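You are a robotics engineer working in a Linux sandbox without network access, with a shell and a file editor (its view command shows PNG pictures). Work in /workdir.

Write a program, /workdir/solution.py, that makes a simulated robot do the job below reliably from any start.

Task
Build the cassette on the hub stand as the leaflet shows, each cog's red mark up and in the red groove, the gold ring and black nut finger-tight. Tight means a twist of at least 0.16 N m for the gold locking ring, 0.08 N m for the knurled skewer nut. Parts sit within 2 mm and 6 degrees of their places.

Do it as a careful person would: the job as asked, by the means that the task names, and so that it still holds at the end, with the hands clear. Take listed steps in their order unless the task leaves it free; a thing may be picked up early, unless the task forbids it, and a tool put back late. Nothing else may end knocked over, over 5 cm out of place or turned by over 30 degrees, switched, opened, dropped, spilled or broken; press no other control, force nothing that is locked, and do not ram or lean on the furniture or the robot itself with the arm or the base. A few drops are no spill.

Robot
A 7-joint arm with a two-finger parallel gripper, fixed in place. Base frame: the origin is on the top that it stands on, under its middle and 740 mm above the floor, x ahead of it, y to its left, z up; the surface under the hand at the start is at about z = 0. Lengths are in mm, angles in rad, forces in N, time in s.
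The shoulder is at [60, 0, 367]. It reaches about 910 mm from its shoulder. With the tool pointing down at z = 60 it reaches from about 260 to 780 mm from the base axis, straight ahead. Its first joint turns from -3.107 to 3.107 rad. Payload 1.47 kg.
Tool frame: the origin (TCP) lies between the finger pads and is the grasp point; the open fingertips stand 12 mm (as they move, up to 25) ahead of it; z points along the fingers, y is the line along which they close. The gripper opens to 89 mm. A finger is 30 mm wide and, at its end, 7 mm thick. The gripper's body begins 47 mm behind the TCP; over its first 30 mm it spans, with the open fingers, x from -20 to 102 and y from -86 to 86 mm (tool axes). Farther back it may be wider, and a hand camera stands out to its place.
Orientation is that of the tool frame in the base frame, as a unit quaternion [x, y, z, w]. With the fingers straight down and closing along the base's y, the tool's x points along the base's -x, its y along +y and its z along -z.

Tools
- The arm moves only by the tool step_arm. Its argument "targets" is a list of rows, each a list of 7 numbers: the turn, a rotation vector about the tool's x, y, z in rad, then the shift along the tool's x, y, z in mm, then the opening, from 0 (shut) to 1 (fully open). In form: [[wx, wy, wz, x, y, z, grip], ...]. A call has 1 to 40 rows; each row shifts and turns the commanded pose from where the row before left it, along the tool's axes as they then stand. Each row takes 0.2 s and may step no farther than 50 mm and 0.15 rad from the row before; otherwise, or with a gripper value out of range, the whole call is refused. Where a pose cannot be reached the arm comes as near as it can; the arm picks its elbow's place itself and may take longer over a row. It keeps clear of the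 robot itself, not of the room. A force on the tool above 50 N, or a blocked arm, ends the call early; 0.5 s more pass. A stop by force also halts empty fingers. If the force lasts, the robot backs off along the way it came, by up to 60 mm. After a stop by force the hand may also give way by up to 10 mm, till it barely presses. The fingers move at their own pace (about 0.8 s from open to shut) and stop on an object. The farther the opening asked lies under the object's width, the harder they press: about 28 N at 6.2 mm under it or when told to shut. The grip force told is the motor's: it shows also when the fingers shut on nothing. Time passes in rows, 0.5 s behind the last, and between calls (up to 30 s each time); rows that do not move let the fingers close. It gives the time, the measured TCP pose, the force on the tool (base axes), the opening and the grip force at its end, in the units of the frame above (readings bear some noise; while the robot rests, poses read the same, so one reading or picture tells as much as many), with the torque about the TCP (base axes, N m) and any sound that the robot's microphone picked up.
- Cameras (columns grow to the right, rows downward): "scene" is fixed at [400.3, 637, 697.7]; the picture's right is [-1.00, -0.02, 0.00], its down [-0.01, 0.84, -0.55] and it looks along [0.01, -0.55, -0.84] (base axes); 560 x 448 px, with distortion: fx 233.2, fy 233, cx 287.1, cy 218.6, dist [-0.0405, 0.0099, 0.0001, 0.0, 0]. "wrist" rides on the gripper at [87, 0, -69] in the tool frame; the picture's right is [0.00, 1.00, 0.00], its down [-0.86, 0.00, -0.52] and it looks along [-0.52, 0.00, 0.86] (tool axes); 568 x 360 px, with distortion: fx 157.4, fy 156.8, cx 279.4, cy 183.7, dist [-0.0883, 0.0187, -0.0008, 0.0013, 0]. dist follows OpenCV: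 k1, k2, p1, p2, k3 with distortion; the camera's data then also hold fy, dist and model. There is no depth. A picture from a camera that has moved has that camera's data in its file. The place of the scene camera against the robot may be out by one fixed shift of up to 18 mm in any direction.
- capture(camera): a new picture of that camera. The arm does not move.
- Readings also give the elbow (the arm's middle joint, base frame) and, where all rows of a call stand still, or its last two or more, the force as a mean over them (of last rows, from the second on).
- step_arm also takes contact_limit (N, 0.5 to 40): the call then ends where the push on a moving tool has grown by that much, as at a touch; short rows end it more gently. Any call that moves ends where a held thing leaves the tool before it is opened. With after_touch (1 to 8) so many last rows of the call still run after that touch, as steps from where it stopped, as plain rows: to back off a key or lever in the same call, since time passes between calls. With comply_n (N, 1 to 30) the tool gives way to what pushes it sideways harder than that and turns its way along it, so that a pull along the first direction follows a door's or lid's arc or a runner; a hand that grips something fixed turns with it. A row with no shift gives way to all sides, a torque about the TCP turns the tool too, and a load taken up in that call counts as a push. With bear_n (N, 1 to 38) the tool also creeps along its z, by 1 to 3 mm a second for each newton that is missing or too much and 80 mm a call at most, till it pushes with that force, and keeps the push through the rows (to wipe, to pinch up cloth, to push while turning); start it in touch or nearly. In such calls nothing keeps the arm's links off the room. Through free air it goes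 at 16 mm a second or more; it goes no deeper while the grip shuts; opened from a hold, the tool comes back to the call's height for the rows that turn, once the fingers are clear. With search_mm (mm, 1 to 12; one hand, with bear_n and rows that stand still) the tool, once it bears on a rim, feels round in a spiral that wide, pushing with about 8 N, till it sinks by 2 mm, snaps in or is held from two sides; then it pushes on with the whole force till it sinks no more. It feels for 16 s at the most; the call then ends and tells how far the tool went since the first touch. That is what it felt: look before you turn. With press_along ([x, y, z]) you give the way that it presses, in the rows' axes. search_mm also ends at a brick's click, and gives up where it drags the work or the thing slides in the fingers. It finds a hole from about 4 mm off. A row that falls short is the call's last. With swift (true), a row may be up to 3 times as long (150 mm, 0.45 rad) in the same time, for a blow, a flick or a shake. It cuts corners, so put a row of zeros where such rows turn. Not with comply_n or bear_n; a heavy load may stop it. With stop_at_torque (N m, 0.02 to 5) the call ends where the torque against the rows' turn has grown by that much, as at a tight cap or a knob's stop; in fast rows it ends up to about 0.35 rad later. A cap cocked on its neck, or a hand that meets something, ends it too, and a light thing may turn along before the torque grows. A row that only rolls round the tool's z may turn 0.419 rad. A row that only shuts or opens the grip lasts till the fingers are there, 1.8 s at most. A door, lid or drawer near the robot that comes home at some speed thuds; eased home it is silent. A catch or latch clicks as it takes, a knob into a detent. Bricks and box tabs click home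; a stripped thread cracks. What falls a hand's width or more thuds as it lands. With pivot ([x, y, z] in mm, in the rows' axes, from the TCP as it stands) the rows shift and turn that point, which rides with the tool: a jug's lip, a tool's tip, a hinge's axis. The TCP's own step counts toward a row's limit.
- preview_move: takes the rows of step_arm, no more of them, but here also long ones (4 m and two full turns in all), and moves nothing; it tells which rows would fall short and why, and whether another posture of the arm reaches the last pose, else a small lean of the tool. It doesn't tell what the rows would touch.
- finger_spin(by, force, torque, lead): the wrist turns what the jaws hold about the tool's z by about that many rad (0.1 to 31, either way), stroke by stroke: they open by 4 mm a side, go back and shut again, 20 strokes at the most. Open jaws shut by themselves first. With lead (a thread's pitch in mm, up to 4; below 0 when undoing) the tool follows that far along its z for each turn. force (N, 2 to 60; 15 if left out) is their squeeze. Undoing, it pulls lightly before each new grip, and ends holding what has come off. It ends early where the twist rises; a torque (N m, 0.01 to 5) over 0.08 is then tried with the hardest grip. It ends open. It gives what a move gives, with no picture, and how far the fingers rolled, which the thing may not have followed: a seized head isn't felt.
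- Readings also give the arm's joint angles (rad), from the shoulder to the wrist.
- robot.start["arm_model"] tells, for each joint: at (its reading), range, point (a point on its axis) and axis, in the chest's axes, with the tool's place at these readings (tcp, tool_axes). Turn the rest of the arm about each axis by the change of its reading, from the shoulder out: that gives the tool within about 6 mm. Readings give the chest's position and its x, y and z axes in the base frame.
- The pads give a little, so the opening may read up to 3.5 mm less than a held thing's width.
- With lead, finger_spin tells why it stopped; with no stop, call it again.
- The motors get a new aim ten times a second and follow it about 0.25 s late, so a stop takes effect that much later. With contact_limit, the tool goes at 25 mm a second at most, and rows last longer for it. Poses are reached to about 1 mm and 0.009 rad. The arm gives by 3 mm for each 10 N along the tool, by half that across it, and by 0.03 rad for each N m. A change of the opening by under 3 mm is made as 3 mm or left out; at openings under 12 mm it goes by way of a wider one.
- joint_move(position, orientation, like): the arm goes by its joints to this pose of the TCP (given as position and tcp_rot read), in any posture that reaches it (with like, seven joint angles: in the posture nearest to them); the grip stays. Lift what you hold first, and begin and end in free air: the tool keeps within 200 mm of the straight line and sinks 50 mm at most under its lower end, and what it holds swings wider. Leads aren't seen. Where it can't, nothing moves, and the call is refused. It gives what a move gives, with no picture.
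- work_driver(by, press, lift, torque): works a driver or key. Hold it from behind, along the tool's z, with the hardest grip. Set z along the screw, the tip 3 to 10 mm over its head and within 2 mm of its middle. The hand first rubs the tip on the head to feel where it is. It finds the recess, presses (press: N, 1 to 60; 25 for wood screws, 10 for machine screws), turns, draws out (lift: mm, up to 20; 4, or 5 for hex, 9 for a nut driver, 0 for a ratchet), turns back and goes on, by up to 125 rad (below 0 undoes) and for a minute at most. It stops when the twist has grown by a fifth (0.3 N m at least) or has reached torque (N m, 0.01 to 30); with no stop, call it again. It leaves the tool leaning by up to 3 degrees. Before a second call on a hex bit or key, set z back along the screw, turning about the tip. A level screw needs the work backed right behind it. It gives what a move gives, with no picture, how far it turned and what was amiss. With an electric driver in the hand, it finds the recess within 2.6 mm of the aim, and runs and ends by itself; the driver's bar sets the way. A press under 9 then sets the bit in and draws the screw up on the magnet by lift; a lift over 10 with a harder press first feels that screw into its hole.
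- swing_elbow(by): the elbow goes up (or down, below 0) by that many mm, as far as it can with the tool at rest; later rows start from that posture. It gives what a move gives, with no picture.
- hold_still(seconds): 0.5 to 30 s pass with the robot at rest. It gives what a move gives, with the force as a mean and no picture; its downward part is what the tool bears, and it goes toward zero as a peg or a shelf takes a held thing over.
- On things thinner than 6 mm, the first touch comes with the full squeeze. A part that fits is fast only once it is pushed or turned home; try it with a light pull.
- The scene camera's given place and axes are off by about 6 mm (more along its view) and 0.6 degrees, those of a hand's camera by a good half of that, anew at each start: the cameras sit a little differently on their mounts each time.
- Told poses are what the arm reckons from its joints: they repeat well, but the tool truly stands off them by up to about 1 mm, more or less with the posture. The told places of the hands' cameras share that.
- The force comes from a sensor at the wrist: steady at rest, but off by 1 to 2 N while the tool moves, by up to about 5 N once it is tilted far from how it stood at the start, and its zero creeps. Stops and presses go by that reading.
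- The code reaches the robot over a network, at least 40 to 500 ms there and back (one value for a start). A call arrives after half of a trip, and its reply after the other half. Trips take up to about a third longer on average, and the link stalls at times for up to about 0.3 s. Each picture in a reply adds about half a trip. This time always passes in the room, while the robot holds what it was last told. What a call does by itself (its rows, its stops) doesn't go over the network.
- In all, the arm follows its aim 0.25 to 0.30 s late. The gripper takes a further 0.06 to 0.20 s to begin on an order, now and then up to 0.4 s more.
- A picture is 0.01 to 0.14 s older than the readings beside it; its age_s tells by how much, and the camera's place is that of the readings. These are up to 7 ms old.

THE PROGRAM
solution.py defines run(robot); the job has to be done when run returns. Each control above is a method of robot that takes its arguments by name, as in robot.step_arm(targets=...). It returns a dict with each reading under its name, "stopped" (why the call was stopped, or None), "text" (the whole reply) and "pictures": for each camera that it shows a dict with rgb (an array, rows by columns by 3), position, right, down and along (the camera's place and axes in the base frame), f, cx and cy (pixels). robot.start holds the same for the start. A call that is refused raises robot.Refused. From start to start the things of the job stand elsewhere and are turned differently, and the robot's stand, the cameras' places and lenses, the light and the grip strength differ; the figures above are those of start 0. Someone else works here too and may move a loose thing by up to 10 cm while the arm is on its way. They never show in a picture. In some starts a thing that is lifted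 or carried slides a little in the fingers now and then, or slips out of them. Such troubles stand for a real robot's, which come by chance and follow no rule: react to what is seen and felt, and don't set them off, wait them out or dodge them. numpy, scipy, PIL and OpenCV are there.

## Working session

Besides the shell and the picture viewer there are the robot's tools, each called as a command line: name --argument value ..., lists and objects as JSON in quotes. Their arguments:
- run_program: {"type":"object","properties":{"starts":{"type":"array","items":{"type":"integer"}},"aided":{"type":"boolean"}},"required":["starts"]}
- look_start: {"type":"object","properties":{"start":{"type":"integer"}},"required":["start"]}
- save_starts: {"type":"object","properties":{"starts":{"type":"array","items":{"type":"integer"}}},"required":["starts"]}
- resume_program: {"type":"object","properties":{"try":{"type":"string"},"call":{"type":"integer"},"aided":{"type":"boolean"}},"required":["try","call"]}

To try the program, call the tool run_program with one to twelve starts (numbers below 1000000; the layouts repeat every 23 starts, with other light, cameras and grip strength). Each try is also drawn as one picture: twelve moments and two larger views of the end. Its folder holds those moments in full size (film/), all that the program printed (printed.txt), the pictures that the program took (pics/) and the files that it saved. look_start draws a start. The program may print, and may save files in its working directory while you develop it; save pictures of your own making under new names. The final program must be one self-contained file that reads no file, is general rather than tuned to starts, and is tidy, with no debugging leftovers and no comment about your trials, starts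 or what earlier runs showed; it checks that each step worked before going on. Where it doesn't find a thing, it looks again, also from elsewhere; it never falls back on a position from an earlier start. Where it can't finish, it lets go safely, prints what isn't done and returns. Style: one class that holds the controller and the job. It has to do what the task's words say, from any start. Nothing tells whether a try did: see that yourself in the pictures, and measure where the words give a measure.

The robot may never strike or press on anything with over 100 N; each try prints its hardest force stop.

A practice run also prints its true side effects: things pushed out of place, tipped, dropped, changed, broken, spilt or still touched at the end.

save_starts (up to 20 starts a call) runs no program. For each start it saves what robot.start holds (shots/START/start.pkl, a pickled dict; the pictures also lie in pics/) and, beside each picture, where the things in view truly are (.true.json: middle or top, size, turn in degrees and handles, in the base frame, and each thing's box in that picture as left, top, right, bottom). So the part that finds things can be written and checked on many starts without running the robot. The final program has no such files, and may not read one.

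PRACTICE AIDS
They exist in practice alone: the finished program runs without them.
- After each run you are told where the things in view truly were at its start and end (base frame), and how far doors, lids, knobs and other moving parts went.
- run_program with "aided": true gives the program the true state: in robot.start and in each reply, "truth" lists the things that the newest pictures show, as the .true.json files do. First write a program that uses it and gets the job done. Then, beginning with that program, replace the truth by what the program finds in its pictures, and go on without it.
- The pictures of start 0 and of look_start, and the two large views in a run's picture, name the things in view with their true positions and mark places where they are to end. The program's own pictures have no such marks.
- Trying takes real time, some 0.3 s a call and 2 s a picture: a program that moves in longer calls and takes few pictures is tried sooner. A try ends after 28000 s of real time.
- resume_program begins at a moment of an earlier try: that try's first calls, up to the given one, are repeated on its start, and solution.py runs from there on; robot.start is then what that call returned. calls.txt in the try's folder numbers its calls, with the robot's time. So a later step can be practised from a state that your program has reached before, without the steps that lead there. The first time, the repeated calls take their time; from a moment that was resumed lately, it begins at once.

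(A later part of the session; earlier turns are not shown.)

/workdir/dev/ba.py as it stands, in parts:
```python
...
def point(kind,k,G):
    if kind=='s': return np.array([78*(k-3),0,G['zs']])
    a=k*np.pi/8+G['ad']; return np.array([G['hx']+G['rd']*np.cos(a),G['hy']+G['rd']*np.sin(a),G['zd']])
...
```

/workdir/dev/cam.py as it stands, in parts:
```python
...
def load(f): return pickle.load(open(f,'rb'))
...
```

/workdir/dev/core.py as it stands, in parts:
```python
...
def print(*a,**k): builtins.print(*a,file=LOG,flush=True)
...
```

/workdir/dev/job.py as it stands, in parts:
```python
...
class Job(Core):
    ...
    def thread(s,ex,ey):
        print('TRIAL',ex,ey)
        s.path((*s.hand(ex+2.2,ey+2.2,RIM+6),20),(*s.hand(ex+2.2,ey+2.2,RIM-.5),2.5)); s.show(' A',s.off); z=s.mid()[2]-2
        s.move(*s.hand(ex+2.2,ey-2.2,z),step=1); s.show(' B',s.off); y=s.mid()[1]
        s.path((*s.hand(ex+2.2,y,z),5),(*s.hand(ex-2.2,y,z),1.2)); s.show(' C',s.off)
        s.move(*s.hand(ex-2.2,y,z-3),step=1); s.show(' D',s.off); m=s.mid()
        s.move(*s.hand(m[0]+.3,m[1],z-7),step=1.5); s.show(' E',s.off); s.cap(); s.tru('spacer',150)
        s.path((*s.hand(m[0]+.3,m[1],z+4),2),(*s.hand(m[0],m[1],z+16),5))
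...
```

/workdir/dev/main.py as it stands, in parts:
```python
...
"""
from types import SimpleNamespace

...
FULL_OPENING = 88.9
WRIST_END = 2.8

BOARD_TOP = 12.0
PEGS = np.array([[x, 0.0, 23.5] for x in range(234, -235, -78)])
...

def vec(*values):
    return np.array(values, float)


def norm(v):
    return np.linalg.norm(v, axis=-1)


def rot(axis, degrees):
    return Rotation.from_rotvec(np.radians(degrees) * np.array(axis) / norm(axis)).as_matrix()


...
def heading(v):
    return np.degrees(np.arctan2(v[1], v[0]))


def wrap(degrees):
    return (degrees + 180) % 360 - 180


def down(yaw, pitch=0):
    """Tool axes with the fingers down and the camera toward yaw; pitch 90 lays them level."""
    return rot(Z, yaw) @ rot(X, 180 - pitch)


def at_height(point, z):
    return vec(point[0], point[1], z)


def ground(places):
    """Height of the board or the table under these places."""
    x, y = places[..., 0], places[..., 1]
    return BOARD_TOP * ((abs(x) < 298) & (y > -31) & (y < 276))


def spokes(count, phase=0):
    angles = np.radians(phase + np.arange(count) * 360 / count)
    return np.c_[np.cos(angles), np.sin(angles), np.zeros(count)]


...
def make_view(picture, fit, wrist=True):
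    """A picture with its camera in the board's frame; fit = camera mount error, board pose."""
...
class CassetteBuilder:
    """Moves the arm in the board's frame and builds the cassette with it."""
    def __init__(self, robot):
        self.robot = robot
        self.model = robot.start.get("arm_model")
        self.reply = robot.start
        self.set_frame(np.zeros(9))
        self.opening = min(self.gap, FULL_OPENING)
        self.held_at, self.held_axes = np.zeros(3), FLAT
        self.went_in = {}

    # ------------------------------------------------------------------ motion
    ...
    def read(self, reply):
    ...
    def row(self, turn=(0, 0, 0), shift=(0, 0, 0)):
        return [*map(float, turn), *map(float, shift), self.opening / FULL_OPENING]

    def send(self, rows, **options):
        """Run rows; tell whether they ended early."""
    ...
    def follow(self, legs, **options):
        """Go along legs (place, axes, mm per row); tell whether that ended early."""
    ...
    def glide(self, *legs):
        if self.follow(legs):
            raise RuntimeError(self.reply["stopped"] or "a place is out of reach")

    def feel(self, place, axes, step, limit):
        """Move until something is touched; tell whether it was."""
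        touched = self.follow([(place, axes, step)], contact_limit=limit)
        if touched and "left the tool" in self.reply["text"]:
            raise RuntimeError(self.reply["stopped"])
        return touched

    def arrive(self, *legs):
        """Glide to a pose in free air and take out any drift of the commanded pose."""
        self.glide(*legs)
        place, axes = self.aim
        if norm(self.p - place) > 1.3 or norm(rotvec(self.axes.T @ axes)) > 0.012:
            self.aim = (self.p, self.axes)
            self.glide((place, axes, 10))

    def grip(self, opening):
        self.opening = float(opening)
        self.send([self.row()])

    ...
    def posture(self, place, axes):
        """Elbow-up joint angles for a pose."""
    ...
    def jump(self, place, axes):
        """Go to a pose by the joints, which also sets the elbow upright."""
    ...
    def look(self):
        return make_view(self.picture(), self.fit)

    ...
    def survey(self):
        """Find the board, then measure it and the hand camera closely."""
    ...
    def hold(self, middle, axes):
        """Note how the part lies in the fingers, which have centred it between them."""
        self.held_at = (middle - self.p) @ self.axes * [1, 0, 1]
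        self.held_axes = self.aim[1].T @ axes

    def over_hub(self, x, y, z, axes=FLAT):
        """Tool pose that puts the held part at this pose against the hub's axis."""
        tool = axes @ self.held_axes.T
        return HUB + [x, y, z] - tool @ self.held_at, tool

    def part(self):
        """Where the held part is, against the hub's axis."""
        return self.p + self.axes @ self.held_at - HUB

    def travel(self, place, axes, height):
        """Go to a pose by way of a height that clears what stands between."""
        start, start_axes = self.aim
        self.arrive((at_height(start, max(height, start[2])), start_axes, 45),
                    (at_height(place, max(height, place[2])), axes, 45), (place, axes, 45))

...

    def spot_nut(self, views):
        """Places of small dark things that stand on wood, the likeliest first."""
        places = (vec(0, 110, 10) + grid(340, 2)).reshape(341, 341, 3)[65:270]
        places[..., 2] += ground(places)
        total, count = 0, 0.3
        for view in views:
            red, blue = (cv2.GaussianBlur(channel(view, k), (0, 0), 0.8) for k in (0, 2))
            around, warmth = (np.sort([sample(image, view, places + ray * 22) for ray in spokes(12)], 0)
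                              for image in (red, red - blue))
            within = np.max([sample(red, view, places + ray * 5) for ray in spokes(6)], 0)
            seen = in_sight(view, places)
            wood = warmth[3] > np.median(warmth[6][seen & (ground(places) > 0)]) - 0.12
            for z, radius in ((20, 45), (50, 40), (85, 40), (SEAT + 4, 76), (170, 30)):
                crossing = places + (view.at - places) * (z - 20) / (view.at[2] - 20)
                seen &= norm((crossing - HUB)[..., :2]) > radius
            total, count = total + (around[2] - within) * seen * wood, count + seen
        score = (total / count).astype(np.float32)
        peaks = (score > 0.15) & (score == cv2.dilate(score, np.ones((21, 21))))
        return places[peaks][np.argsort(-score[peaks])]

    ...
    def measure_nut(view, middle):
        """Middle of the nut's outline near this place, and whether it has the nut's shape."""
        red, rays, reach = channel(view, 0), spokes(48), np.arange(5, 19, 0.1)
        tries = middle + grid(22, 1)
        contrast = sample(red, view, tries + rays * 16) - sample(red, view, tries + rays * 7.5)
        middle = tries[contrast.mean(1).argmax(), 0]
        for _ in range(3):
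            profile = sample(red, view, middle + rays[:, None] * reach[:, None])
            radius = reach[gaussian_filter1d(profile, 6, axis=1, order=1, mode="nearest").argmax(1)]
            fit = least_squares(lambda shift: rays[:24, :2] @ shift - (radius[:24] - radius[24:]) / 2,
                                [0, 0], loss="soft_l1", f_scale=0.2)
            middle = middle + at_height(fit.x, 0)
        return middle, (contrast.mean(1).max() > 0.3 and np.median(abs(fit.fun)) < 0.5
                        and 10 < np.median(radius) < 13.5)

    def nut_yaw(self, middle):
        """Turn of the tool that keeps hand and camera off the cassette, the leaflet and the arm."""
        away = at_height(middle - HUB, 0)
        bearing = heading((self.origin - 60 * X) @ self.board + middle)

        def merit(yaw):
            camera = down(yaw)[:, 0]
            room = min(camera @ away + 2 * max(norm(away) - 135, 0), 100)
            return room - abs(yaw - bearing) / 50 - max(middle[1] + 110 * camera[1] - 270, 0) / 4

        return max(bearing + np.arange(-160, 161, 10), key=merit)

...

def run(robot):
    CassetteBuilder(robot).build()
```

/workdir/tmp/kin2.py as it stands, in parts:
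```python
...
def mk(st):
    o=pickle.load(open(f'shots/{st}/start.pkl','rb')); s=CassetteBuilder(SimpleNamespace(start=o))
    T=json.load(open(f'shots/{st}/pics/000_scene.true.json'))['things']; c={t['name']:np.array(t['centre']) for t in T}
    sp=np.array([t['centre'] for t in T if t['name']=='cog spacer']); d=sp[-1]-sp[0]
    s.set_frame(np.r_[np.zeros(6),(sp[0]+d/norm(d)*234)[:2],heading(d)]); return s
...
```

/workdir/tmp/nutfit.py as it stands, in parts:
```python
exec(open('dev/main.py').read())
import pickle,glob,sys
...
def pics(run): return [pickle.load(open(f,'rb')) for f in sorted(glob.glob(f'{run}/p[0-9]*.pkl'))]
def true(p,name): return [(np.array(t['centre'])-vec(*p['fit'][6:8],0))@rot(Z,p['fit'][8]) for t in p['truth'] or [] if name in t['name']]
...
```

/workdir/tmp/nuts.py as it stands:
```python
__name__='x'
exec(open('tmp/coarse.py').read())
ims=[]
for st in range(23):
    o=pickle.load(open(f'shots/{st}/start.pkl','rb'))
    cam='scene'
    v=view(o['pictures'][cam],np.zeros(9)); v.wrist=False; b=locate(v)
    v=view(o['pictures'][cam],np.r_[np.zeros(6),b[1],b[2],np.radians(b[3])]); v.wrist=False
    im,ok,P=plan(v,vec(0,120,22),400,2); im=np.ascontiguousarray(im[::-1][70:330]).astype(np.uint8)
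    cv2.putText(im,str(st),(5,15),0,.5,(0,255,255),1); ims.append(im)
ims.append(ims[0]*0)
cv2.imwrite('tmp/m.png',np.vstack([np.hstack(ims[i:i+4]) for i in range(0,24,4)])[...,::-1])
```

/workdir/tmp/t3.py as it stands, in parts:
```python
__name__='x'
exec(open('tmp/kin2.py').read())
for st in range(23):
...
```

```bash
cd /workdir && cp dev/main.py dev/main_v1.py && python3 - <<'E'
s=open('dev/main.py').read()
a=s.index('BOARD_TOP = 12.0'); b=s.index('def vec(')
s=s[:a]+'''BOARD_TOP, STAND_TOP = 12.0, 20.0
PEGS = np.array([[x, 0.0, 23.5] for x in range(234, -235, -78)])
HUB = np.array([0.0, 191.9, 0.0])
SEAT, RIM, SKEWER_TOP, CLEAR = 126.3, 163.0, 188.0, 240.0
STACK_PITCH, THREAD_PITCH = 4.7, 1.0
# teeth: middle of the cog in the kit, width, turn of its mark
COGS = {32: ((205, 252, 78.4), 133, -5), 28: ((-205, 252, 70), 117, -5),
        24: ((205, 205, 62.3), 101, -5), 21: ((-205, 205, 56), 89, -5),
        18: ((-205, 158, 50.3), 77, -5), 16: ((205, 158, 46), 68.6, -5),
        14: ((200, 80, 21), 60, -25), 12: ((-200, 80, 24), 52, 40)}
# rounded boxes: x, y, half length, half width, rounding, top
FIXTURES = [(0, 122.5, 298, 153.5, 0, BOARD_TOP), (0, HUB[1], 70, 70, 0, STAND_TOP),
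            (0, HUB[1], 0, 0, 67, 140), (0, HUB[1], 0, 0, 45, SKEWER_TOP), (0, 390, 400, 100, 0, 270),
            (200, 80, 0, 0, 30, 26), (-200, 80, 0, 0, 26, 26), (-95, 70, 0, 0, 20, 30),
            *((x, 0, 0, 0, 21, 26) for x in PEGS[:, 0]),
            *((x, y, 42, 7, 0, 34) for x in (205, -205) for y in (158, 205, 252))]


'''+s[b:]
a=s.index('def ground('); b=s.index('def spokes(')
s=s[:a]+'''def upright(turn):
    """Axes of a cog that stands in a rack with its mark to the front."""
    return rot(Y, turn) @ rot([0, -1, 1], 180)


def fingertip(gap):
    """How far the fingertips stand ahead of the tool's origin."""
    return np.interp(gap, (20, 41, 62, 89), (25.5, 24.2, 20.8, 12.5))


def ground(places):
    """Height of the hub's stand, the board or the table under these places."""
    x, y = places[..., 0], places[..., 1]
    return np.where((abs(x) < 70) & (abs(y - HUB[1]) < 70), STAND_TOP,
                    BOARD_TOP * ((abs(x) < 298) & (y > -31) & (y < 276)))


def make_part(name, kind, middle, width, foot, depth, under=0.0, teeth=0, turn=0.0, lean=0):
    """A part of the kit.

    The fingers grip it round its middle, which lies foot above its underside and depth ahead of
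    the tool's origin, with the tool leaning by lean. Under is the top of the cog fitted before it.
    """
    return SimpleNamespace(name=name, kind=kind, middle=vec(*middle), home=vec(*middle), width=width,
                           foot=foot, depth=depth, under=under, teeth=teeth, turn=turn, lean=lean,
                           racked=teeth > 14, lost=kind == "nut")


def kit():
    """The parts in the order of the leaflet."""
    parts = []
    for index, (teeth, (middle, width, turn)) in enumerate(COGS.items()):
        under = SEAT + index * STACK_PITCH
        if teeth > 12:
            parts.append(make_part(f"spacer {index + 1}", "spacer", PEGS[index], 41, 1.5,
                                   20.3 if teeth == 14 else 17.5, under, lean=6 if index < 5 else -6))
        foot, depth = (4, 19.5) if teeth == 12 else (1, 18)
        parts.append(make_part(f"the {teeth}-tooth cog", "cog", middle, width, foot, depth, under, teeth, turn))
    return parts + [make_part("the gold ring", "ring", (-95, 70, 28), 39, 8, 18.5),
                    make_part("the skewer nut", "nut", HUB, 19, 10, 20)]


'''+s[b:]
s=s.replace('''        self.went_in = {}
''','''        self.way_back = []
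        self.left = kit()
''')
a=s.index('    def travel('); b=s.index('    def spot_nut(')
s=s[:a]+'''    def holding(self):
        return self.gap - self.opening > (3.5 if self.opening else 0.7)

    def room(self, part, place, axes):
        """Least level distance between the open hand at this pose and what stands on the bench."""
        half = part.width / 2 + 5
        hand = np.array([(x, side * y, z) for side in (1, -1) for xs, ys, z in (
            ((-15, 0, 15), (half, half + 8), fingertip(2 * half)), ((-15, 15), (half + 14,), 8),
            ((-20, 20), (half + 38,), -30), ((-20, 40, 102), (0, 30, 55), -47), ((-46,), (0, 22), -68))
            for x in xs for y in ys]) @ axes.T + place
        hand[:, 2] = np.maximum(hand[:, 2], ground(part.middle))
        boxes = np.array(FIXTURES + [(*cog.middle[:2], cog.width / 2, 2, 0, cog.middle[2] + cog.width / 2)
                                     for cog in self.left if cog.racked])
        boxes = boxes[norm(boxes[:, :2] - part.middle[:2]) > 4, None]
        distance = norm(np.maximum(abs(hand[:, :2] - boxes[..., :2]) - boxes[..., 2:4], 0)) - boxes[..., 4]
        return distance[boxes[..., 5] > hand[:, 2]].min(initial=8)

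    def edge_grasp(self, part):
        """Tool pose and yaw that take a lying part by its edges, clear of other things and within reach."""
        yaws = wrap(part.turn + 90 + np.linspace(0, 360, part.teeth or 36, endpoint=False))
        grasps = []
        for yaw in yaws[abs(yaws) < 172]:
            last_yaw = abs(wrap(yaw - part.turn)) if part.teeth else 0
            for lean in range(-18, 28, 3):
                axes = down(yaw) @ rot(Y, lean)
                place = part.middle - axes[:, 2] * part.depth
                cost = abs(lean - part.lean) / 6 + (abs(yaw) + last_yaw / 2) / 100 + 20 * (last_yaw > 145)
                grasps.append((cost - self.room(part, place, axes), yaw, lean, place, axes))
        for _, yaw, _, place, axes in sorted(grasps):
            joints = self.posture(place + 25 * Z, axes)
            if joints[3] > 0.7 and abs(joints[6]) < WRIST_END and (abs(yaw) < 90 or joints[6] * yaw < 0):
                return place, axes, yaw
        raise RuntimeError("it lies out of reach")

    @staticmethod
    def inward(place, z):
        """A place above this one that is within easy reach."""
        return vec(min(place[0], 170), place[1], z)

    def reach_over(self, place, axes, gap):
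        """Come to rest this far above a grasp, by a way that clears the hub and the racks."""
        start, start_axes = self.aim
        height = CLEAR if max(start[1], place[1]) > 85 else 110
        self.arrive((at_height(start, max(height, start[2])), start_axes, 45),
                    (self.inward(place, max(height, start[2])), axes, 45), (place + gap * Z, axes, 45))

    def take(self, part, place, axes, thickness, part_axes):
        """Lower the open fingers round a part and shut them."""
        lowest = max(place[2], ground(part.middle) + fingertip(self.opening) + 15 * abs(axes[2, 0]))
        if self.feel(place, axes, 4, 4) and self.p[2] > lowest + 2:
            raise RuntimeError("the fingers met something beside it")
        self.grip(max(thickness - 7, 0))
        if not self.holding() or abs(self.gap - thickness) > 2.5:
            self.grip(min(self.gap + 12, FULL_OPENING))
            raise RuntimeError("the fingers did not get it")
        self.hold(part.middle, part_axes)
        self.way_back = [(self.p, axes, 40)]

    def carry(self, *legs):
        self.glide(*legs)
        self.way_back += legs

    def fetch_lying(self, part):
        """Take a lying part by its edges and bring it over the skewer."""
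        place, axes, yaw = self.edge_grasp(part)
        self.opening = min(part.width + 11, FULL_OPENING)
        self.reach_over(place, axes, 22)
        self.take(part, place, axes, part.width, rot(Z, part.turn if part.teeth else yaw))
        lifted = place + 30 * Z if place[1] < 85 and abs(yaw) < 30 else self.inward(place, CLEAR)
        over, last_axes = self.over_hub(0, 0, 218 + part.foot)
        self.carry((place + 12 * Z, axes, 6), (place + 30 * Z, axes, 18), (lifted, axes, 45),
                   (at_height((lifted + 3 * over) / 4, over[2]), rot(Z, -yaw) @ axes, 45), (over, last_axes, 30))

    def fetch_racked(self, part):
        """Pinch an upright cog by its faces, turn it mark up and bring it over the skewer."""
        distance = norm(at_height(self.origin + self.board @ part.middle, 0))
        axes = rot(Y, -np.interp(distance, (300, 345), (5, 15))) @ down(0)
        place = part.middle - axes[:, 2] * (50 if part.teeth > 18 else 49)
        self.opening = 20
        self.reach_over(place, axes, part.width / 2 - 15)
        self.take(part, place, axes, 2, upright(part.turn))
        side = np.sign(place[0])
        self.carry((place + 30 * Z, axes, 15), (at_height(place, 250), axes, 40), *(
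            (*self.over_hub(*middle, rot(Y, -10) @ rot(X, pitch) @ down(yaw) @ self.held_axes), 45)
            for middle, pitch, yaw in (((side * 115, -90, 235), 15, -50), ((side * 25, -65, 255), 50, -115))),
            (*self.over_hub(0, 0, 222), 45))
        self.jump(*self.over_hub(0, 0, 212))

    def rise(self, z):
        """Lift the held part to this height, gently, since it may bind on the hub."""
        self.aim = (self.p, self.aim[1])
        for _ in range(4):
            if not self.feel(self.p + max(z - self.part()[2], 1) * Z, self.aim[1], 3, 6):
                return
        raise RuntimeError("it is stuck on the hub")

    def put_back(self, part):
        """Return the held part to where it was taken from."""
        if norm(self.part()[:2]) < 30:
            self.rise(SKEWER_TOP + 8 + part.foot)
        (_, axes, _), *legs = self.way_back
        place = part.middle - axes @ (self.held_at * [1, 0, 1])
        self.arrive(*((at, turned, 30) for at, turned, _ in legs[:0:-1]), (place + 30 * Z, axes, 30))
        self.way_back = self.way_back[:1]
        self.feel(place, axes, 3, 3)
        self.grip(min(self.gap + 10, FULL_OPENING))
        self.glide((place + (25 + part.racked * part.width / 3) * Z, axes, 20))

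    def withdraw(self):
        """Bring the empty hand away from the work, fingers down."""
        place, axes = self.aim
        if axes[2, 2] < -0.5:
            self.glide((place + 30 * Z, axes, 20), (self.inward(place, max(place[2] + 30, CLEAR)), axes, 40))
            return
        swung = rot(Z, -8) @ axes
        self.glide((place - 48 * axes[:, 2] - 20 * X, swung, 15), (vec(-50, 60, 220), swung, 45))
        self.jump(vec(0, 10, 130), down(0))

    # ---------------------------------------------------------------- mounting

    def feel_centre(self, z, play):
        """Touch the skewer with three sides of the part's hole; give how far off the hole was."""
        self.glide((*self.over_hub(0, 0, z), 16))
        touches = []
        for way in spokes(3, 90):
            legs = [(*self.over_hub(*way[:2] * reach, z), step) for reach, step in ((play - 6.5, 5), (play + 9, 1.8))]
            if not self.follow(legs, contact_limit=2.5) or not self.holding():
                raise RuntimeError("its hole is not round the skewer")
            touches.append(self.part()[:2])
        touches = np.array(touches)
        offset = at_height(np.linalg.solve(np.c_[2 * touches, np.ones(3)], norm(touches) ** 2), 0)
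        if abs(norm(touches[0] - offset[:2]) - play) > 2.5:
            raise RuntimeError("its hole is not round the skewer")
        self.held_at = self.held_at - offset @ self.axes
        return offset

    def feel_depth(self, part):
        """Set an edge-held part off-centre on the rim to learn how deep it sits in the fingers."""
        x, y, _ = -2.4 * self.axes[:, 1]
        rest = RIM + part.foot
        self.glide((*self.over_hub(x, y, self.part()[2]), 10), (*self.over_hub(x, y, rest + 7), 5))
        if not self.feel(*self.over_hub(x, y, rest - 7), 1.5, 2.5):
            raise RuntimeError("it did not meet the hub")
        if self.p[2] - fingertip(self.gap) < part.under + 2.8:
            raise RuntimeError("it sits too deep in the fingers")
        self.held_at = self.held_at + (rest - self.part()[2]) * self.axes[2]

    def search(self, reach):
        """Let the robot feel round for the hole while it bears on the rim."""
        self.send([self.row()] * 2, bear_n=4, search_mm=reach, press_along=(-self.axes[2]).tolist())
        self.aim = (self.p, self.axes)

    def mount_spacer(self, part):
        """Set the spacer off-centre on the rim, so that it tips, and draw it against the hub."""
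        way = 1 if part.lean >= 0 else -1
        start = -2.3 * way
        for _ in range(2):
            self.feel_centre(181, 15.2)
            self.feel_depth(part)
            self.glide((*self.over_hub(0, 2.4, RIM + 5), 5), (*self.over_hub(start, 2.4, RIM + 5), 5),
                       (*self.over_hub(start, 2.4, RIM - 0.3), 2.7))
            z = self.part()[2] - 2
            self.glide((*self.over_hub(start, -2.6, z), 1))
            y = self.part()[1] + 0.4
            self.glide((*self.over_hub(start, y, z), 5), (*self.over_hub(3 * way, y, z), 1.2))
            x, y, _ = self.part()
            if abs(x) < 1.3 and abs(y) < 1.3 and self.holding():
                level = rot(Y, 6 * way)
                self.glide((*self.over_hub(x + 1.2 * way, y, z - 2, level), 0.6),
                           (*self.over_hub(x - 0.3 * way, y, z - 2.5, level), 1))
                self.feel(*self.over_hub(x - 0.3 * way, y, SEAT - 2, level), 3, 2.5)
                if self.part()[2] < RIM - 0.5:
                    return
            self.rise(RIM + 9)
        raise RuntimeError("it does not go on")

    def sinks(self, rest):
        """Lower the cog where it is; tell whether it went well under its resting height on the rim."""
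        self.feel(self.p - 45 * Z, self.aim[1], 1.5 if self.part()[2] > rest - 2.8 else 4, 3)
        return self.part()[2] < rest - 2.8

    def twist_on(self, rest, axes):
        """Turn a cog that bears on the rim to and fro until its key drops into the groove."""
        x, y, z = self.part()
        for twist in (2.5, 5, 0, -2.5, -5):
            self.glide((*self.over_hub(x, y, z - 2.2, axes @ rot(Z, twist)), 1))
            if self.part()[2] < z - 1 and self.sinks(rest):
                return True
        return False

    def mount_cog(self, part):
        """Centre the cog by touch, then find the splines by pressing, searching and twisting."""
        rest = RIM + part.foot
        tilt = rot(X, -4 if part.racked and part.teeth == 16 else 0)
        for attempt, turn in enumerate((0, 0, 6, -6)):
            offset = self.feel_centre(183 if part.racked else 180 + part.foot, 14.5)
            if not part.racked:
                self.feel_depth(part)
            elif attempt == 0 and abs(offset[0]) > 1.5:
                self.held_axes = self.held_axes @ rot(Z, offset[0])
            axes = tilt @ rot(Z, turn)
            self.glide((*self.over_hub(0, 0, max(self.part()[2], rest + 4), axes), 10),
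                       (*self.over_hub(0, 0, rest + 4, axes), 8))
            if self.feel(*self.over_hub(0, 0, rest - 5, axes), 1.2, 3) and self.part()[2] > rest - 2.8:
                self.search(3)
            if norm(self.part()[:2]) < 3.5 and (self.sinks(rest) or self.twist_on(rest, axes)):
                return
            self.rise(rest + 8)
        raise RuntimeError("it does not go on")

    def mount_ring(self, part):
        self.feel_centre(186, 9)
        self.glide((*self.over_hub(0, 0, 186), 10), (*self.over_hub(0, 0, 181), 5))
        if not self.feel(*self.over_hub(0, 0, 163), 1.5, 3):
            raise RuntimeError("it did not meet the hub")

    def mount_nut(self, part):
        rest = SKEWER_TOP + part.foot
        self.arrive((*self.over_hub(0, 0, rest + 8), 12))
        self.feel(*self.over_hub(0, 0, rest - 18), 1.5, 2.5)
        if abs(self.part()[2] - (rest - 8)) > 1.5:
            self.search(7)
        place, axes = self.p, self.aim[1]
        for way in (X, -X):
            if not self.feel(place + 6 * way + Z, axes, 1.5, 2.5):
                raise RuntimeError("it is not on the skewer")
        self.glide((place, axes, 2))

    def mount(self, part):
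        """Bring a part onto the hub; take it anew when it slips out or sits badly in the fingers."""
        for _ in range(5):
            try:
                if self.holding():
                    self.put_back(part)
                elif part.lost:
                    self.find(part)
                (self.fetch_racked if part.racked else self.fetch_lying)(part)
                getattr(self, "mount_" + part.kind)(part)
                if self.holding():
                    return
            except RuntimeError as trouble:
                print(f"Trouble with {part.name}: {trouble}")
            self.aim = (self.p, self.axes)
            self.grip(self.opening)
            part.lost = not self.holding()
        raise RuntimeError(f"{part.name} could not be fitted")

    def let_go(self, part):
        if part.racked:
            self.opening = 8
            place, axes = self.aim
            self.glide(*[(place + 4 * Z, axes, 4)] * 3)
        else:
            self.grip(min(self.gap + 8, FULL_OPENING))

    def press_home(self, top):
        """Press the top cog down with the fingertips; give the tool's height at the touch."""
        self.glide((self.aim[0] + 14 * Z, self.aim[1], 14))
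        self.opening = 40
        touch = top + fingertip(self.opening)
        self.arrive((at_height(HUB, touch + 9), down(0), 30))
        if not self.feel(at_height(HUB, touch - 6), down(0), 1, 3) or abs(self.p[2] - touch) > 2:
            raise RuntimeError("the stack has not the right height")
        return self.p[2]

    def roll(self, turn, pitch=0.0):
        """Rows that roll the tool by this many rad and advance it along a thread."""
        count = max(1, int(np.ceil(abs(turn) / 0.41)))
        feed = pitch * turn / (2 * np.pi)
        place, axes = self.aim
        self.aim = (place + feed * axes[:, 2], axes @ rot(Z, np.degrees(turn)))
        return [self.row(Z * turn / count, Z * feed / count)] * count

    def screw(self, part, torque, height, lowest):
        """Run the part between the open fingers down its thread until it takes this torque."""
        self.arrive((at_height(HUB, height), down(0), 5))
        back = -np.pi / 2
        for _ in range(18):
            self.opening = part.width + 10
            self.send([self.row()] + self.roll(back))
            place = at_height(HUB, max(height, lowest + THREAD_PITCH))
            for _ in range(2):
                if norm(self.p - place) > 1.2 or abs(self.p[2] - place[2]) > 0.8:
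                    self.glide((self.aim[0] + 0.8 * (place - self.p), down(heading(self.axes[:, 0])), 5))
            slack = self.twist
            self.opening = part.width - 7
            turn = WRIST_END - self.joints[6]
            stiff = self.send([self.row()] + self.roll(turn, THREAD_PITCH), stop_at_torque=0.6 * torque)
            while stiff and self.holding() and self.joints[6] < WRIST_END - 0.2:
                if self.send(self.roll(0.12) + [self.row()]):
                    break
                if self.twist - slack >= torque:
                    return
            height -= THREAD_PITCH * turn / (2 * np.pi)
            back = -WRIST_END - self.joints[6]
        raise RuntimeError(f"{part.name} does not get tight")

    def finish(self, part):
        """Let a mounted part go, seat or tighten it, and bring the hand clear."""
        self.let_go(part)
        if part.teeth == 14:
            self.press_home(part.under + STACK_PITCH)
        elif part.teeth == 12:
            self.floor = self.press_home(part.under + STACK_PITCH)
        elif part.kind == "ring":
            self.screw(part, 0.25, self.floor + 3.5, self.floor)
            self.let_go(part)
        elif part.kind == "nut":
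            self.screw(part, 0.14, 209, 203)
            self.let_go(part)
        self.withdraw()

    # ------------------------------------------------------------ loose parts

'''+s[b:]
a=s.index('    def nut_yaw('); b=s.index('def run(')
s=s[:a]+'''    def find(self, part):
        self.withdraw()
        self.opening = FULL_OPENING
        self.jump(vec(0, 100, 270), down(-90))
        views = []
        for x in (130, -130):
            self.glide((vec(x, 90, 260), down(-90), 45))
            views.append(self.look())
        for part.middle in self.spot_nut(views)[:3 * (part.kind == "nut")]:
            place, axes, _ = self.edge_grasp(part)
            self.jump(self.inward(place, 270), axes)
            self.arrive((place + 45 * Z, axes, 45))
            part.middle, sound = self.measure_nut(self.look(), part.middle)
            if sound:
                return
            self.withdraw()
        raise RuntimeError("it is not in sight")

    def build(self):
        try:
            self.survey()
            while self.left:
                self.mount(self.left[0])
                self.finish(self.left[0])
                self.left.pop(0)
        except (RuntimeError, self.robot.Refused) as trouble:
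            print(f"Stopped: {trouble}. Not done:", ", ".join(part.name for part in self.left))


'''+s[b:]
open('dev/main.py','w').write(s)
E
cat tmp/t.py | head -30; for r in runs/022_* runs/023_*; do python3 - $r <<'E'
import sys
r=sys.argv[1]
__name__='x'
exec(open('tmp/nutfit.py').read())
P=pics(r); a=[c for p in P[:3] for c in true(p,'nut')]; b=[c for p in P if p['tag']=='the nut' for c in true(p,'nut')]
print(r[5:],a[0].round() if a else None,b[0].round() if b else None,end=' | ')
E
done
```

```text
__name__='x'
exec(open('tmp/nutfit.py').read())
for st in (23,26,27,42):
    P=[p for p in pics(f'runs/022_start{st}') if p['tag']=='the nut']
    print(st,CassetteBuilder.spot_nut(None,[make_view(p['raw'],p['fit']) for p in P[:2]])[:4,:2].tolist(), CassetteBuilder.measure_nut(make_view(P[2]['raw'],P[2]['fit']),P[2]['p']-65*Z))
022_start23 None None | 022_start26 None [ 89. -58.  10.] | 022_start27 None [-23.  72.  22.] | 022_start42 None [18. 59. 22.] | 023_start35 None [-124.  225.   22.] | 023_start36 None [105. 221.  22.] | 023_start37 [-93. 266.  22.] [-96. 262.  22.] | 023_start38 None [-44.  78.  22.] | 023_start39 None [ 51. -46.  10.] | 023_start40 [106. 212.  22.] [102. 207.  22.] | 023_start41 None [22. 93. 22.] | 023_start43 None [-41.  68.  22.] | 023_start44 [115. 121.  22.] [114. 119.  22.] | 023_start47 None [100. 273.  22.] | 023_start53 None [142. 163.  22.] | 023_start54 None [122. 139.  22.] | 
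```

```bash
cd /workdir && python3 tmp/nuts.py
```

```text
(no output)
```

View /workdir/tmp/m.png

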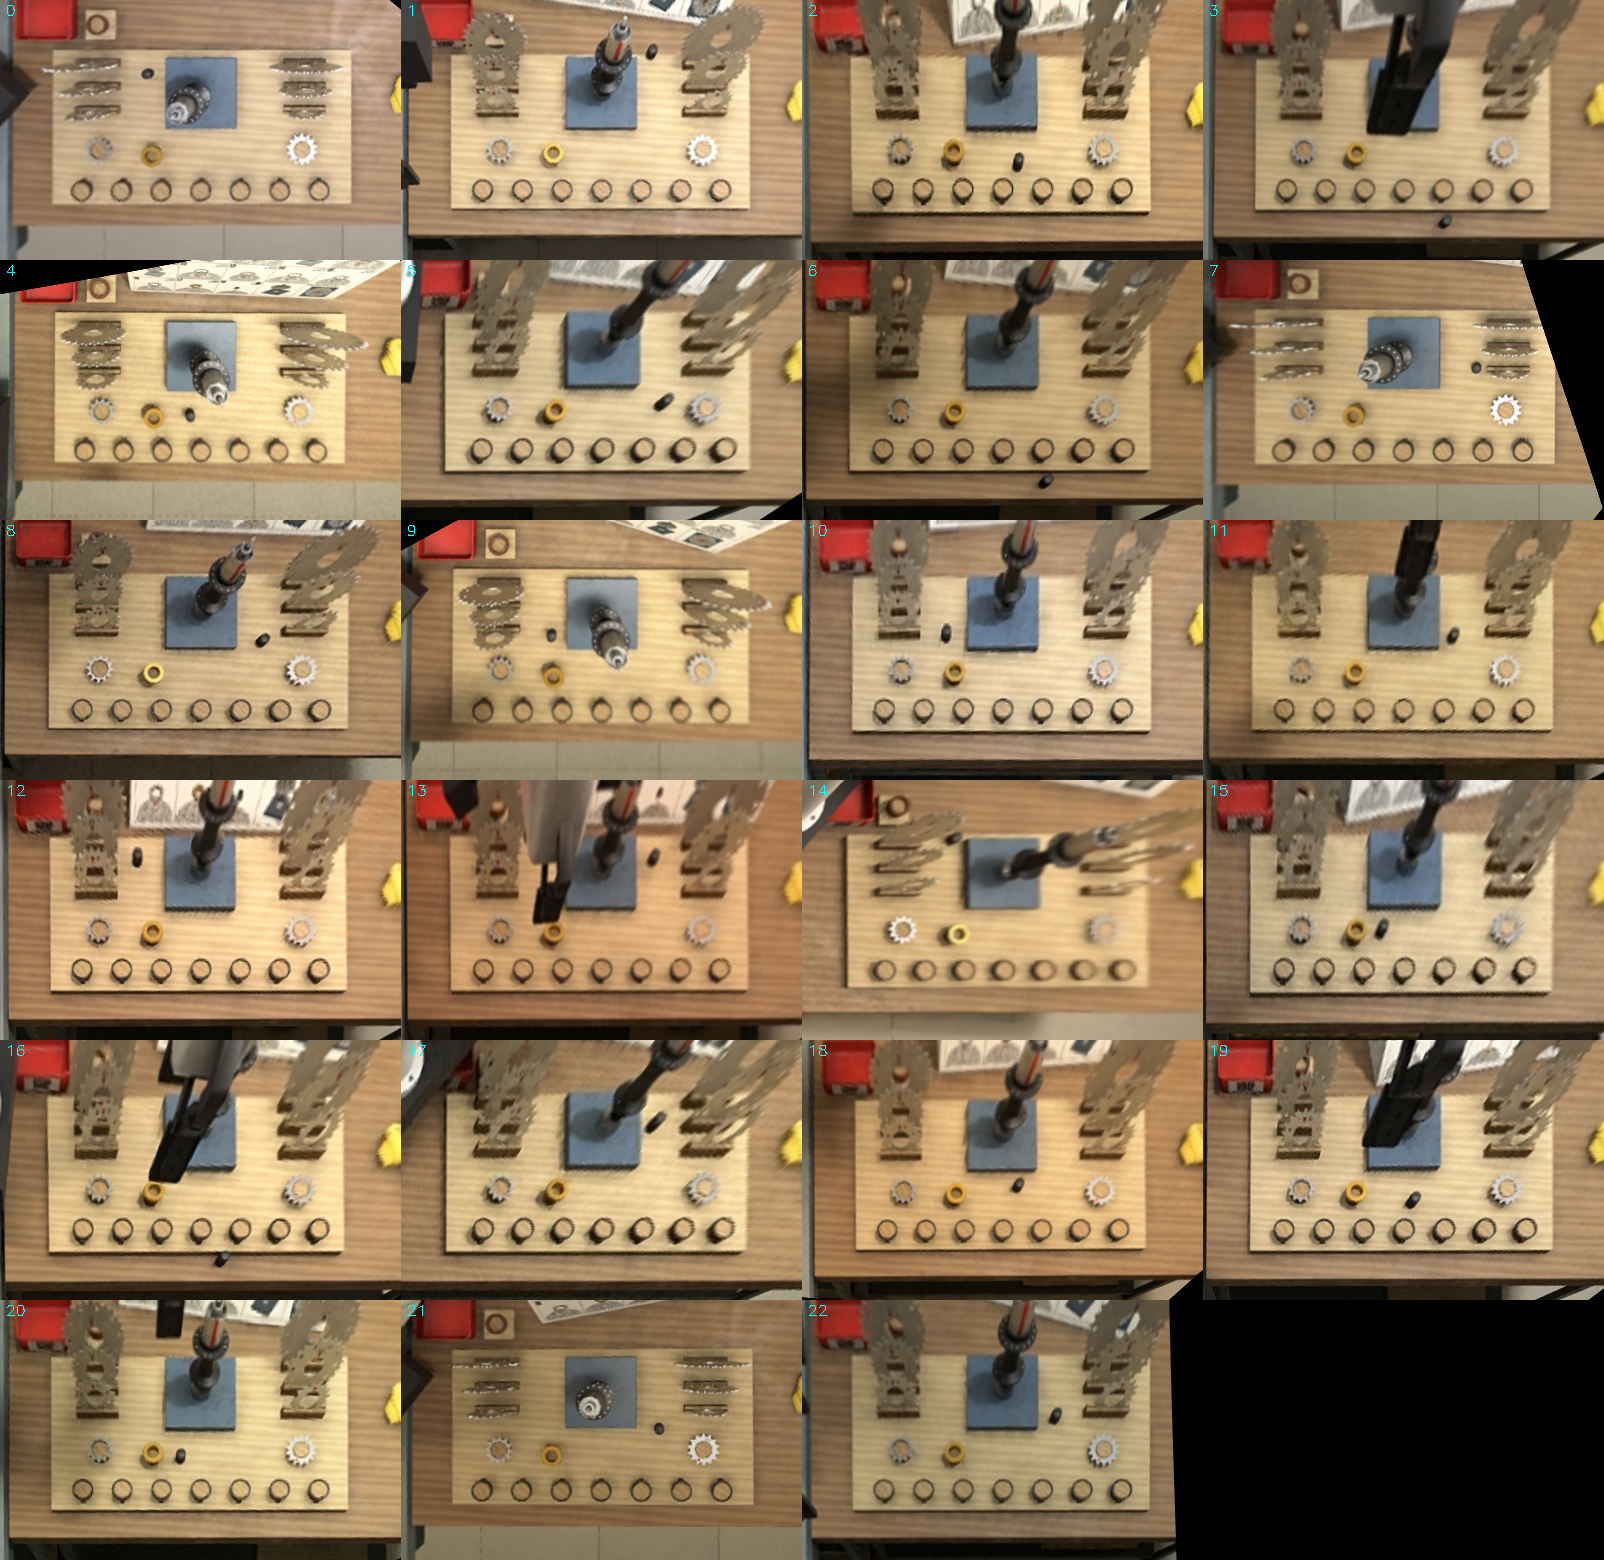

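```bash
cd /workdir && python3 - <<'E'
s=open('dev/main.py').read()
s=s.replace('''def make_part(''','''def box_distance(boxes, points):
    """Level distance from each rounded box to each point."""
    boxes = np.reshape(boxes, (-1,) + (1,) * (points.ndim - 1) + (6,))
    return norm(np.maximum(abs(points[..., :2] - boxes[..., :2]) - boxes[..., 2:4], 0)) - boxes[..., 4]


def make_part(''')
s=s.replace('''        boxes = boxes[norm(boxes[:, :2] - part.middle[:2]) > 4, None]
        distance = norm(np.maximum(abs(hand[:, :2] - boxes[..., :2]) - boxes[..., 2:4], 0)) - boxes[..., 4]
        return distance[boxes[..., 5] > hand[:, 2]].min(initial=8)
''','''        boxes = boxes[norm(boxes[:, :2] - part.middle[:2]) > 4]
        return box_distance(boxes, hand)[boxes[:, 5:] > hand[:, 2]].min(initial=8)
''')
s=s.replace('''        score = (total / count).astype(np.float32)
''','''        score = (total / count * (box_distance(FIXTURES[2:], places).min(0) > 4)).astype(np.float32)
''')
open('dev/main.py','w').write(s)
E
cat > tmp/t.py <<'E'
__name__='x'
exec(open('tmp/nutfit.py').read())
src=open('dev/main.py').read().replace("return places[peaks][np.argsort(-score[peaks])]","return np.c_[places[peaks],score[peaks]][np.argsort(-score[peaks])]").replace("return middle, (contrast","return middle, np.round([contrast.mean(1).max(),np.median(abs(fit.fun)),np.median(radius)],2), (contrast")
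exec(src)
for r in sorted(glob.glob('runs/02[23]_*')):
    P=[p for p in pics(r) if p['tag']=='the nut']; T=([c for p in P for c in true(p,'nut')] or [vec(-108,231,22)])[0]
    print(r[-2:],T.round(),[(int(a[0]),int(a[1]),round(float(a[3]),2)) for a in CassetteBuilder.spot_nut(None,[make_view(p['raw'],p['fit']) for p in P[:2]])[:3]],end=' ')
    m=CassetteBuilder.measure_nut(make_view(P[2]['raw'],P[2]['fit']),P[2]['p']-65*Z); print((m[0]-T).round(1),*m[1:])
E
python3 tmp/t.py
```

```text
23 [-108.  231.   22.] [(-106, 222, 0.7)] [ 1.7 -0.6  0.5] [ 0.94  0.21 11.35] True
26 [ 89. -58.  10.] [(78, -54, 0.35)] [-456.4  -40.3    0.3] [ 0.36  0.5  12.2 ] False
27 [-23.  72.  22.] [(-22, 72, 0.56)] [ 0.5 -0.4  0.3] [ 0.87  0.15 11.9 ] True
42 [18. 59. 22.] [(20, 58, 0.6)] [ 0.  -0.5  0.3] [ 0.8   0.17 11.7 ] True
35 [-124.  225.   22.] [(-126, 218, 0.48), (172, 240, 0.19), (226, 240, 0.17)] [-1.1 -0.6  0.5] [ 0.85  0.13 11.35] True
36 [105. 221.  22.] [(106, 214, 0.6), (-176, 240, 0.26), (230, 240, 0.24)] [0.2 0.9 0.1] [ 0.74  0.18 11.8 ] True
37 [-96. 262.  22.] [(-96, 254, 0.45), (176, 240, 0.18), (-176, 240, 0.17)] [-0.2 -0.   0.3] [ 0.78  0.09 11.55] True
38 [-44.  78.  22.] [(-44, 78, 0.59), (176, 240, 0.18)] [1.3 0.5 0.3] [ 0.81  0.22 11.65] True
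39 [ 51. -46.  10.] [(54, -44, 0.36), (174, 240, 0.15), (-190, 240, 0.15)] [-0.8  1.6 -0.1] [ 0.55  0.61 13.15] False
40 [102. 207.  22.] [(104, 198, 0.61), (172, 240, 0.24), (-230, 240, 0.19)] [ 0.3 -0.6  0.5] [ 0.74  0.18 12.35] True
41 [22. 93. 22.] [(24, 92, 0.53), (152, 158, 0.23), (202, -2, 0.23)] [-0.   0.2 -0.1] [ 0.77  0.1  11.75] True
43 [-41.  68.  22.] [(-40, 68, 0.6), (176, 240, 0.15), (-172, 240, 0.15)] [ 1.2 -1.   0.3] [ 0.88  0.12 11.75] True
44 [114. 119.  22.] [(116, 120, 0.56), (174, 240, 0.16), (-190, 240, 0.15)] [-0.4  0.5 -0.2] [ 0.77  0.09 12.1 ] True
47 [100. 273.  22.] [(100, 278, 0.47)] [ -7.5  -0.7 -11.1] [ 0.51  0.17 13.5 ] True
53 [142. 163.  22.] [(140, 160, 0.52), (-200, 240, 0.21), (172, 240, 0.17)] [ 0.3 -0.2  0.6] [ 0.84  0.15 11.95] True
54 [122. 139.  22.] [(120, 134, 0.61), (176, 240, 0.21), (-176, 240, 0.16)] [-0.1 -0.7  0.7] [ 0.7  0.1 12. ] True
```

```bash
cd /workdir && python3 - <<'E'
s=open('dev/main.py').read()
a=s.index('def ground('); b=s.index('def box_distance(')
s=s[:a]+s[b:]
s=s.replace('''def make_part(''','''def ground(places, radius=0):
    """Height of the hub's stand, the board or the table under things of this radius."""
    board, stand = box_distance(FIXTURES[:2], places) <= radius
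    return np.where(stand, STAND_TOP, BOARD_TOP * board)


def make_part(''')
s=s.replace("places[..., 2] += ground(places)\n","places[..., 2] += ground(places, 7)\n")
s=s.replace('''np.median(abs(fit.fun)) < 0.5
                        and 10 < np.median(radius) < 13.5)''','''np.median(abs(fit.fun)) < 1
                        and 10 < np.median(radius) < 14.5)''')
open('dev/main.py','w').write(s)
E
cat > dev/wrap.py <<'E'


import pickle, sys, traceback, copy
np.set_printoptions(suppress=True,linewidth=200)
LOG=open('log.txt','w'); STATES=open('states.pkl','wb'); _print=print
def log(*a): _print(*a,file=LOG,flush=True)
def print(*a): log('PRINT',*a)
def fm(v,n=1): return '('+' '.join(f'{x:.{n}f}' for x in v)+')'
SKIP=('time','position','tcp_rot','force','wrist_torque','finger_gap','grasp_force','joint angles','elbow','chest position','chest axes','mean force',"joints allow a turn about the tool's z of")
HOMES=[p.home for p in kit()]+[vec(-95,70,25)]
class Dev(CassetteBuilder):
    n=0; truth=None; tag=''
    def restore(s,run,n):
        f=open(f'/workdir/runs/{run}/states.pkl','rb')
        while True:
            try: d=pickle.load(f)
            except EOFError: break
            if d['n']>n: break
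            s.__dict__.update(d)
        CassetteBuilder.read(s,s.reply); return s
    def read(s,o):
        new=o is not getattr(s,'reply',None); super().read(o)
        if not new: return
        s.n+=1
        pickle.dump({k:v for k,v in s.__dict__.items() if k not in('robot','reply','truth')},STATES); STATES.flush()
        st=[f.name for f in traceback.extract_stack()[:-1] if f.name not in('send','follow','glide','arrive')]
        near=norm(s.part()[:2])<26 and s.holding() and 'screw' not in st
        log(s.n,f"{o['time']:.0f}s",'/'.join(st[-2:]) if st[-1] in('feel','grip','jump','search') else st[-1],('H' if near else 'P')+fm(s.part() if near else s.p),'e'+fm(s.p-s.aim[0]) if norm(s.p-s.aim[0])<9 and not o['stopped'] else '','F'+fm(s.force),f'T{s.twist:.2f} q7 {s.joints[6]:.1f}' if 'screw' in st else '','g',o['finger_gap'],'STOP' if o['stopped'] else '',*[l.replace('the commanded pose is now the measured one','=M')[:150] for l in o['text'].split('\n') if l.split(':')[0] not in SKIP and 'as much as was asked' not in l])
    def picture(s,camera='wrist'):
        o=s.robot.capture(camera=camera); s.n+=1; s.truth=o.get('truth'); r=o['pictures'][camera]
        pickle.dump(dict(raw=r,camera=camera,fit=s.fit,p=s.p,R=s.axes,truth=s.truth,gap=s.gap,tag=s.tag,by=traceback.extract_stack()[-3].name),open(f'p{s.n:03d}.pkl','wb')); return r
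    def things(s,name):
        return [(t,(np.array(t['centre'])-s.origin)@s.board) for t in s.truth or [] if name in t['name']]
    def tru(s,zmin=110,cam='wrist',name=''):
        if 'truth' not in s.robot.start: return
        s.picture(cam)
        for t,c in s.things(name):
            if c[2]>zmin: log('   TRUE',t['name'].replace(' tooth cog',''),fm(c-HUB),'yaw',round(wrap(t['yaw']-s.fit[8]),1),'tilt',t['tilt'],t['foot_top_z'],'mine',fm(s.part()),*['hub'+fm((c-HUB)[:2]) for t,c in s.things('hub stand')])
    def survey(s):
        super().survey(); log('fit',fm(s.fit,3))
    def feel_centre(s,z,play):
        s.tru(s.part()[2]-9); o=super().feel_centre(z,play); log('OFFSET',fm(o[:2])); return o
    def feel_depth(s,part):
        h=s.held_at; super().feel_depth(part); log('DEPTH',round((s.held_at-h)[2],1))
    def mount(s,part):
        log('==',part.name); s.tag=part.name; super().mount(part)
    def finish(s,part):
        super().finish(part)
        if part.kind in('ring','nut'): s.tru(160)
    def find(s,part):
        super().find(part); log('FOUND',fm(part.middle),part.turn,[t['name']+fm(c) for t,c in s.things('') if norm(c-part.middle)<15])
def run(robot): Dev(robot).build()
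E
cat > tmp/t4.py <<'E'
__name__='x'
exec(open('tmp/kin2.py').read())
import time
N={0:(-108,231),1:(100,273),3:(89,-58),4:(-23,72),7:(142,163),8:(122,139),9:(-102,147),10:(-112,150),11:(100,145),12:(-124,225),13:(105,221),14:(-96,262),16:(51,-46),17:(102,207),5:(125,92)}
for st,n in N.items():
    s=mk(st); out=[]; t=time.time()
    while s.left:
        p=s.left[0]
        if p.kind=='nut': p.middle=vec(*n,10); p.middle[2]+=ground(p.middle,7)
        if not p.racked:
            a,A,y=s.edge_grasp(p); out.append(f'{y:.0f}/{np.degrees(np.arcsin(A[2,0])):.0f}/{s.room(p,a,A):.0f}')
        s.left.pop(0)
    print(st,*out,round(time.time()-t,1))
E
python3 tmp/t4.py
```

```text
0 0/6/8 0/6/8 0/6/8 0/6/8 0/6/8 0/-6/8 0/-6/8 -12/0/8 10/0/8 -10/0/8 -140/-18/5 1.1
1 0/12/8 0/6/8 0/6/8 0/6/8 0/6/8 0/-6/8 0/-6/8 -12/0/8 10/0/8 -10/0/8 0/0/0 1.4
3 0/12/8 0/6/8 0/6/8 0/6/8 0/6/8 0/-6/8 0/-6/8 -12/0/8 10/0/8 -10/0/8 -80/0/8 1.4
4 0/6/8 0/6/8 0/6/8 0/6/8 0/6/8 0/-6/8 0/-6/8 -12/0/8 10/0/8 -10/0/8 -100/0/8 0.9
7 0/12/8 0/6/8 0/6/8 0/6/8 0/6/8 0/-6/8 0/-6/8 -12/3/8 10/0/8 -10/0/8 -10/0/8 1.4
8 0/18/8 0/6/8 0/6/8 0/6/8 0/6/8 0/-6/8 0/-6/8 -12/3/8 10/0/8 -10/0/8 0/0/8 2.7
9 0/12/8 0/6/8 0/6/8 0/6/8 0/6/8 0/-6/8 0/-6/8 -12/3/8 10/0/8 -10/0/8 -160/-6/8 1.4
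10 0/6/8 0/6/8 0/6/8 0/6/8 0/6/8 0/-6/8 0/-6/8 -12/0/8 10/0/8 -10/0/8 -150/-3/8 0.9
11 0/6/8 0/6/8 0/6/8 0/6/8 0/6/8 0/-6/8 0/-6/8 -12/0/8 10/0/8 -10/0/8 -10/-9/8 0.9
12 0/6/8 0/6/8 0/6/8 0/6/8 0/6/8 0/-6/8 0/-6/8 -12/0/8 10/0/8 -10/0/8 -100/0/8 0.9
13 0/6/8 0/6/8 0/6/8 0/6/8 0/6/8 0/-6/8 0/-6/8 -12/0/8 10/0/8 -10/0/8 0/-12/8 0.9
14 0/12/8 0/6/8 0/6/8 0/6/8 0/6/8 0/-6/8 0/-6/8 -12/0/8 10/0/8 -10/0/8 50/0/0 1.4
16 0/6/8 0/6/8 0/6/8 0/6/8 0/6/8 0/-6/8 0/-6/8 -12/0/8 10/0/8 -10/0/8 80/27/8 0.9
17 0/6/8 0/6/8 0/6/8 0/6/8 0/6/8 0/-6/8 0/-6/8 -12/0/8 10/0/8 -10/0/8 0/-12/8 0.9
5 0/6/8 0/6/8 0/6/8 0/6/8 0/6/8 0/-6/8 0/-6/8 -12/0/8 10/0/8 -10/0/8 0/0/8 0.9
```

```bash
cd /workdir && python3 - <<'E'
s=open('dev/main.py').read()
s=s.replace('''(0, HUB[1], 0, 0, 45, SKEWER_TOP), (0, 390, 400, 100, 0, 270),
''','''(0, HUB[1], 0, 0, 45, SKEWER_TOP),
            *((0, y + 200, 400, 0, 200, top) for y, top in ((285, 45), (320, 100), (360, 270))),
''')
s=s.replace('''    return norm(np.maximum(abs(points[..., :2] - boxes[..., :2]) - boxes[..., 2:4], 0)) - boxes[..., 4]
''','''    beyond = abs(points[..., :2] - boxes[..., :2]) - boxes[..., 2:4]
    return norm(np.maximum(beyond, 0)) + np.minimum(beyond.max(-1), 0) - boxes[..., 4]
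''')
s=s.replace('''        return box_distance(boxes, hand)[boxes[:, 5:] > hand[:, 2]].min(initial=8)
''','''        margin = 5 * (norm(hand - part.middle) > 65)
        return (box_distance(boxes, hand) - margin)[boxes[:, 5:] > hand[:, 2]].min(initial=3)
''')
a=s.index('        grasps = []'); b=s.index('            joints = self.posture(place + 25')
s=s[:a]+'''        grasps = []
        for yaw, lean, shift in product(yaws[abs(yaws) < 172], range(-18, 28, 3), (0, 5, -5)):
            last_yaw = abs(wrap(yaw - part.turn)) if part.teeth else 0
            axes = down(yaw) @ rot(Y, lean)
            place = part.middle - axes @ [shift, 0, part.depth]
            cost = (abs(lean - part.lean) + abs(shift)) / 5 + (abs(yaw) + last_yaw / 2) / 70 + 20 * (last_yaw > 145)
            grasps.append((cost - self.room(part, place, axes), yaw, place, axes))
        for _, yaw, place, axes in sorted(grasps, key=lambda grasp: grasp[0]):
'''+s[b:]
s=s.replace("from types import","from itertools import product\nfrom types import")
open('dev/main.py','w').write(s)
E
sed -i 's#{s.room(p,a,A):.0f}#{(p.middle-a)@A[:,0]:.0f}/{s.room(p,a,A):.0f}#' tmp/t4.py; python3 tmp/t4.py | sed 's#0/6/-\?0/3 ##g'
```

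```text
0 0/-6/0/3 0/-6/0/3 -12/0/0/3 10/0/0/3 -10/0/0/3 170/-6/-0/3 3.5
1 0/12/-0/3 0/-6/0/3 0/-6/0/3 -12/0/0/3 10/0/0/3 -10/0/0/3 -70/-6/-5/-6 3.9
3 0/12/-0/3 0/-6/0/3 0/-6/0/3 -12/0/0/3 10/0/0/3 -10/0/0/3 0/0/0/3 3.8
4 0/-6/0/3 0/-6/0/3 -12/0/0/3 10/0/0/3 -10/0/0/3 -100/0/0/3 3.5
7 0/12/-0/3 0/-6/0/3 0/-6/0/3 -12/3/-0/3 10/0/0/3 -10/0/0/3 0/0/0/3 4.0
8 0/18/0/3 0/-6/0/3 0/-6/0/3 -12/3/-0/3 10/0/0/3 -10/0/0/3 0/0/0/3 6.1
9 0/12/-0/3 0/-6/0/3 0/-6/0/3 -12/3/-0/3 10/0/0/3 -10/0/0/3 -150/-6/0/3 3.9
10 0/-6/0/3 0/-6/0/3 -12/0/0/3 10/0/0/3 -10/0/0/3 -150/-3/-0/3 3.5
11 0/-6/0/3 0/-6/0/3 -12/0/0/3 10/0/0/3 -10/0/0/3 -10/-9/0/3 3.5
12 0/-6/0/3 0/-6/0/3 -12/0/0/3 10/0/0/3 -10/0/0/3 -100/0/0/3 3.6
13 0/-6/0/3 0/-6/0/3 -12/0/0/3 10/0/0/3 -10/0/0/3 10/-9/0/3 3.5
14 0/12/-0/3 0/-6/0/3 0/-6/0/3 -12/0/0/3 10/0/0/3 -10/0/0/3 -120/0/0/-6 3.9
16 0/-6/0/3 0/-6/0/3 -12/0/0/3 10/0/0/3 -10/0/0/3 90/0/5/3 3.5
17 0/-6/0/3 0/-6/0/3 -12/0/0/3 10/0/0/3 -10/0/0/3 0/-12/-0/3 3.5
5 0/-6/0/3 0/-6/0/3 -12/0/0/3 10/0/0/3 -10/0/0/3 0/0/0/3 3.5
```

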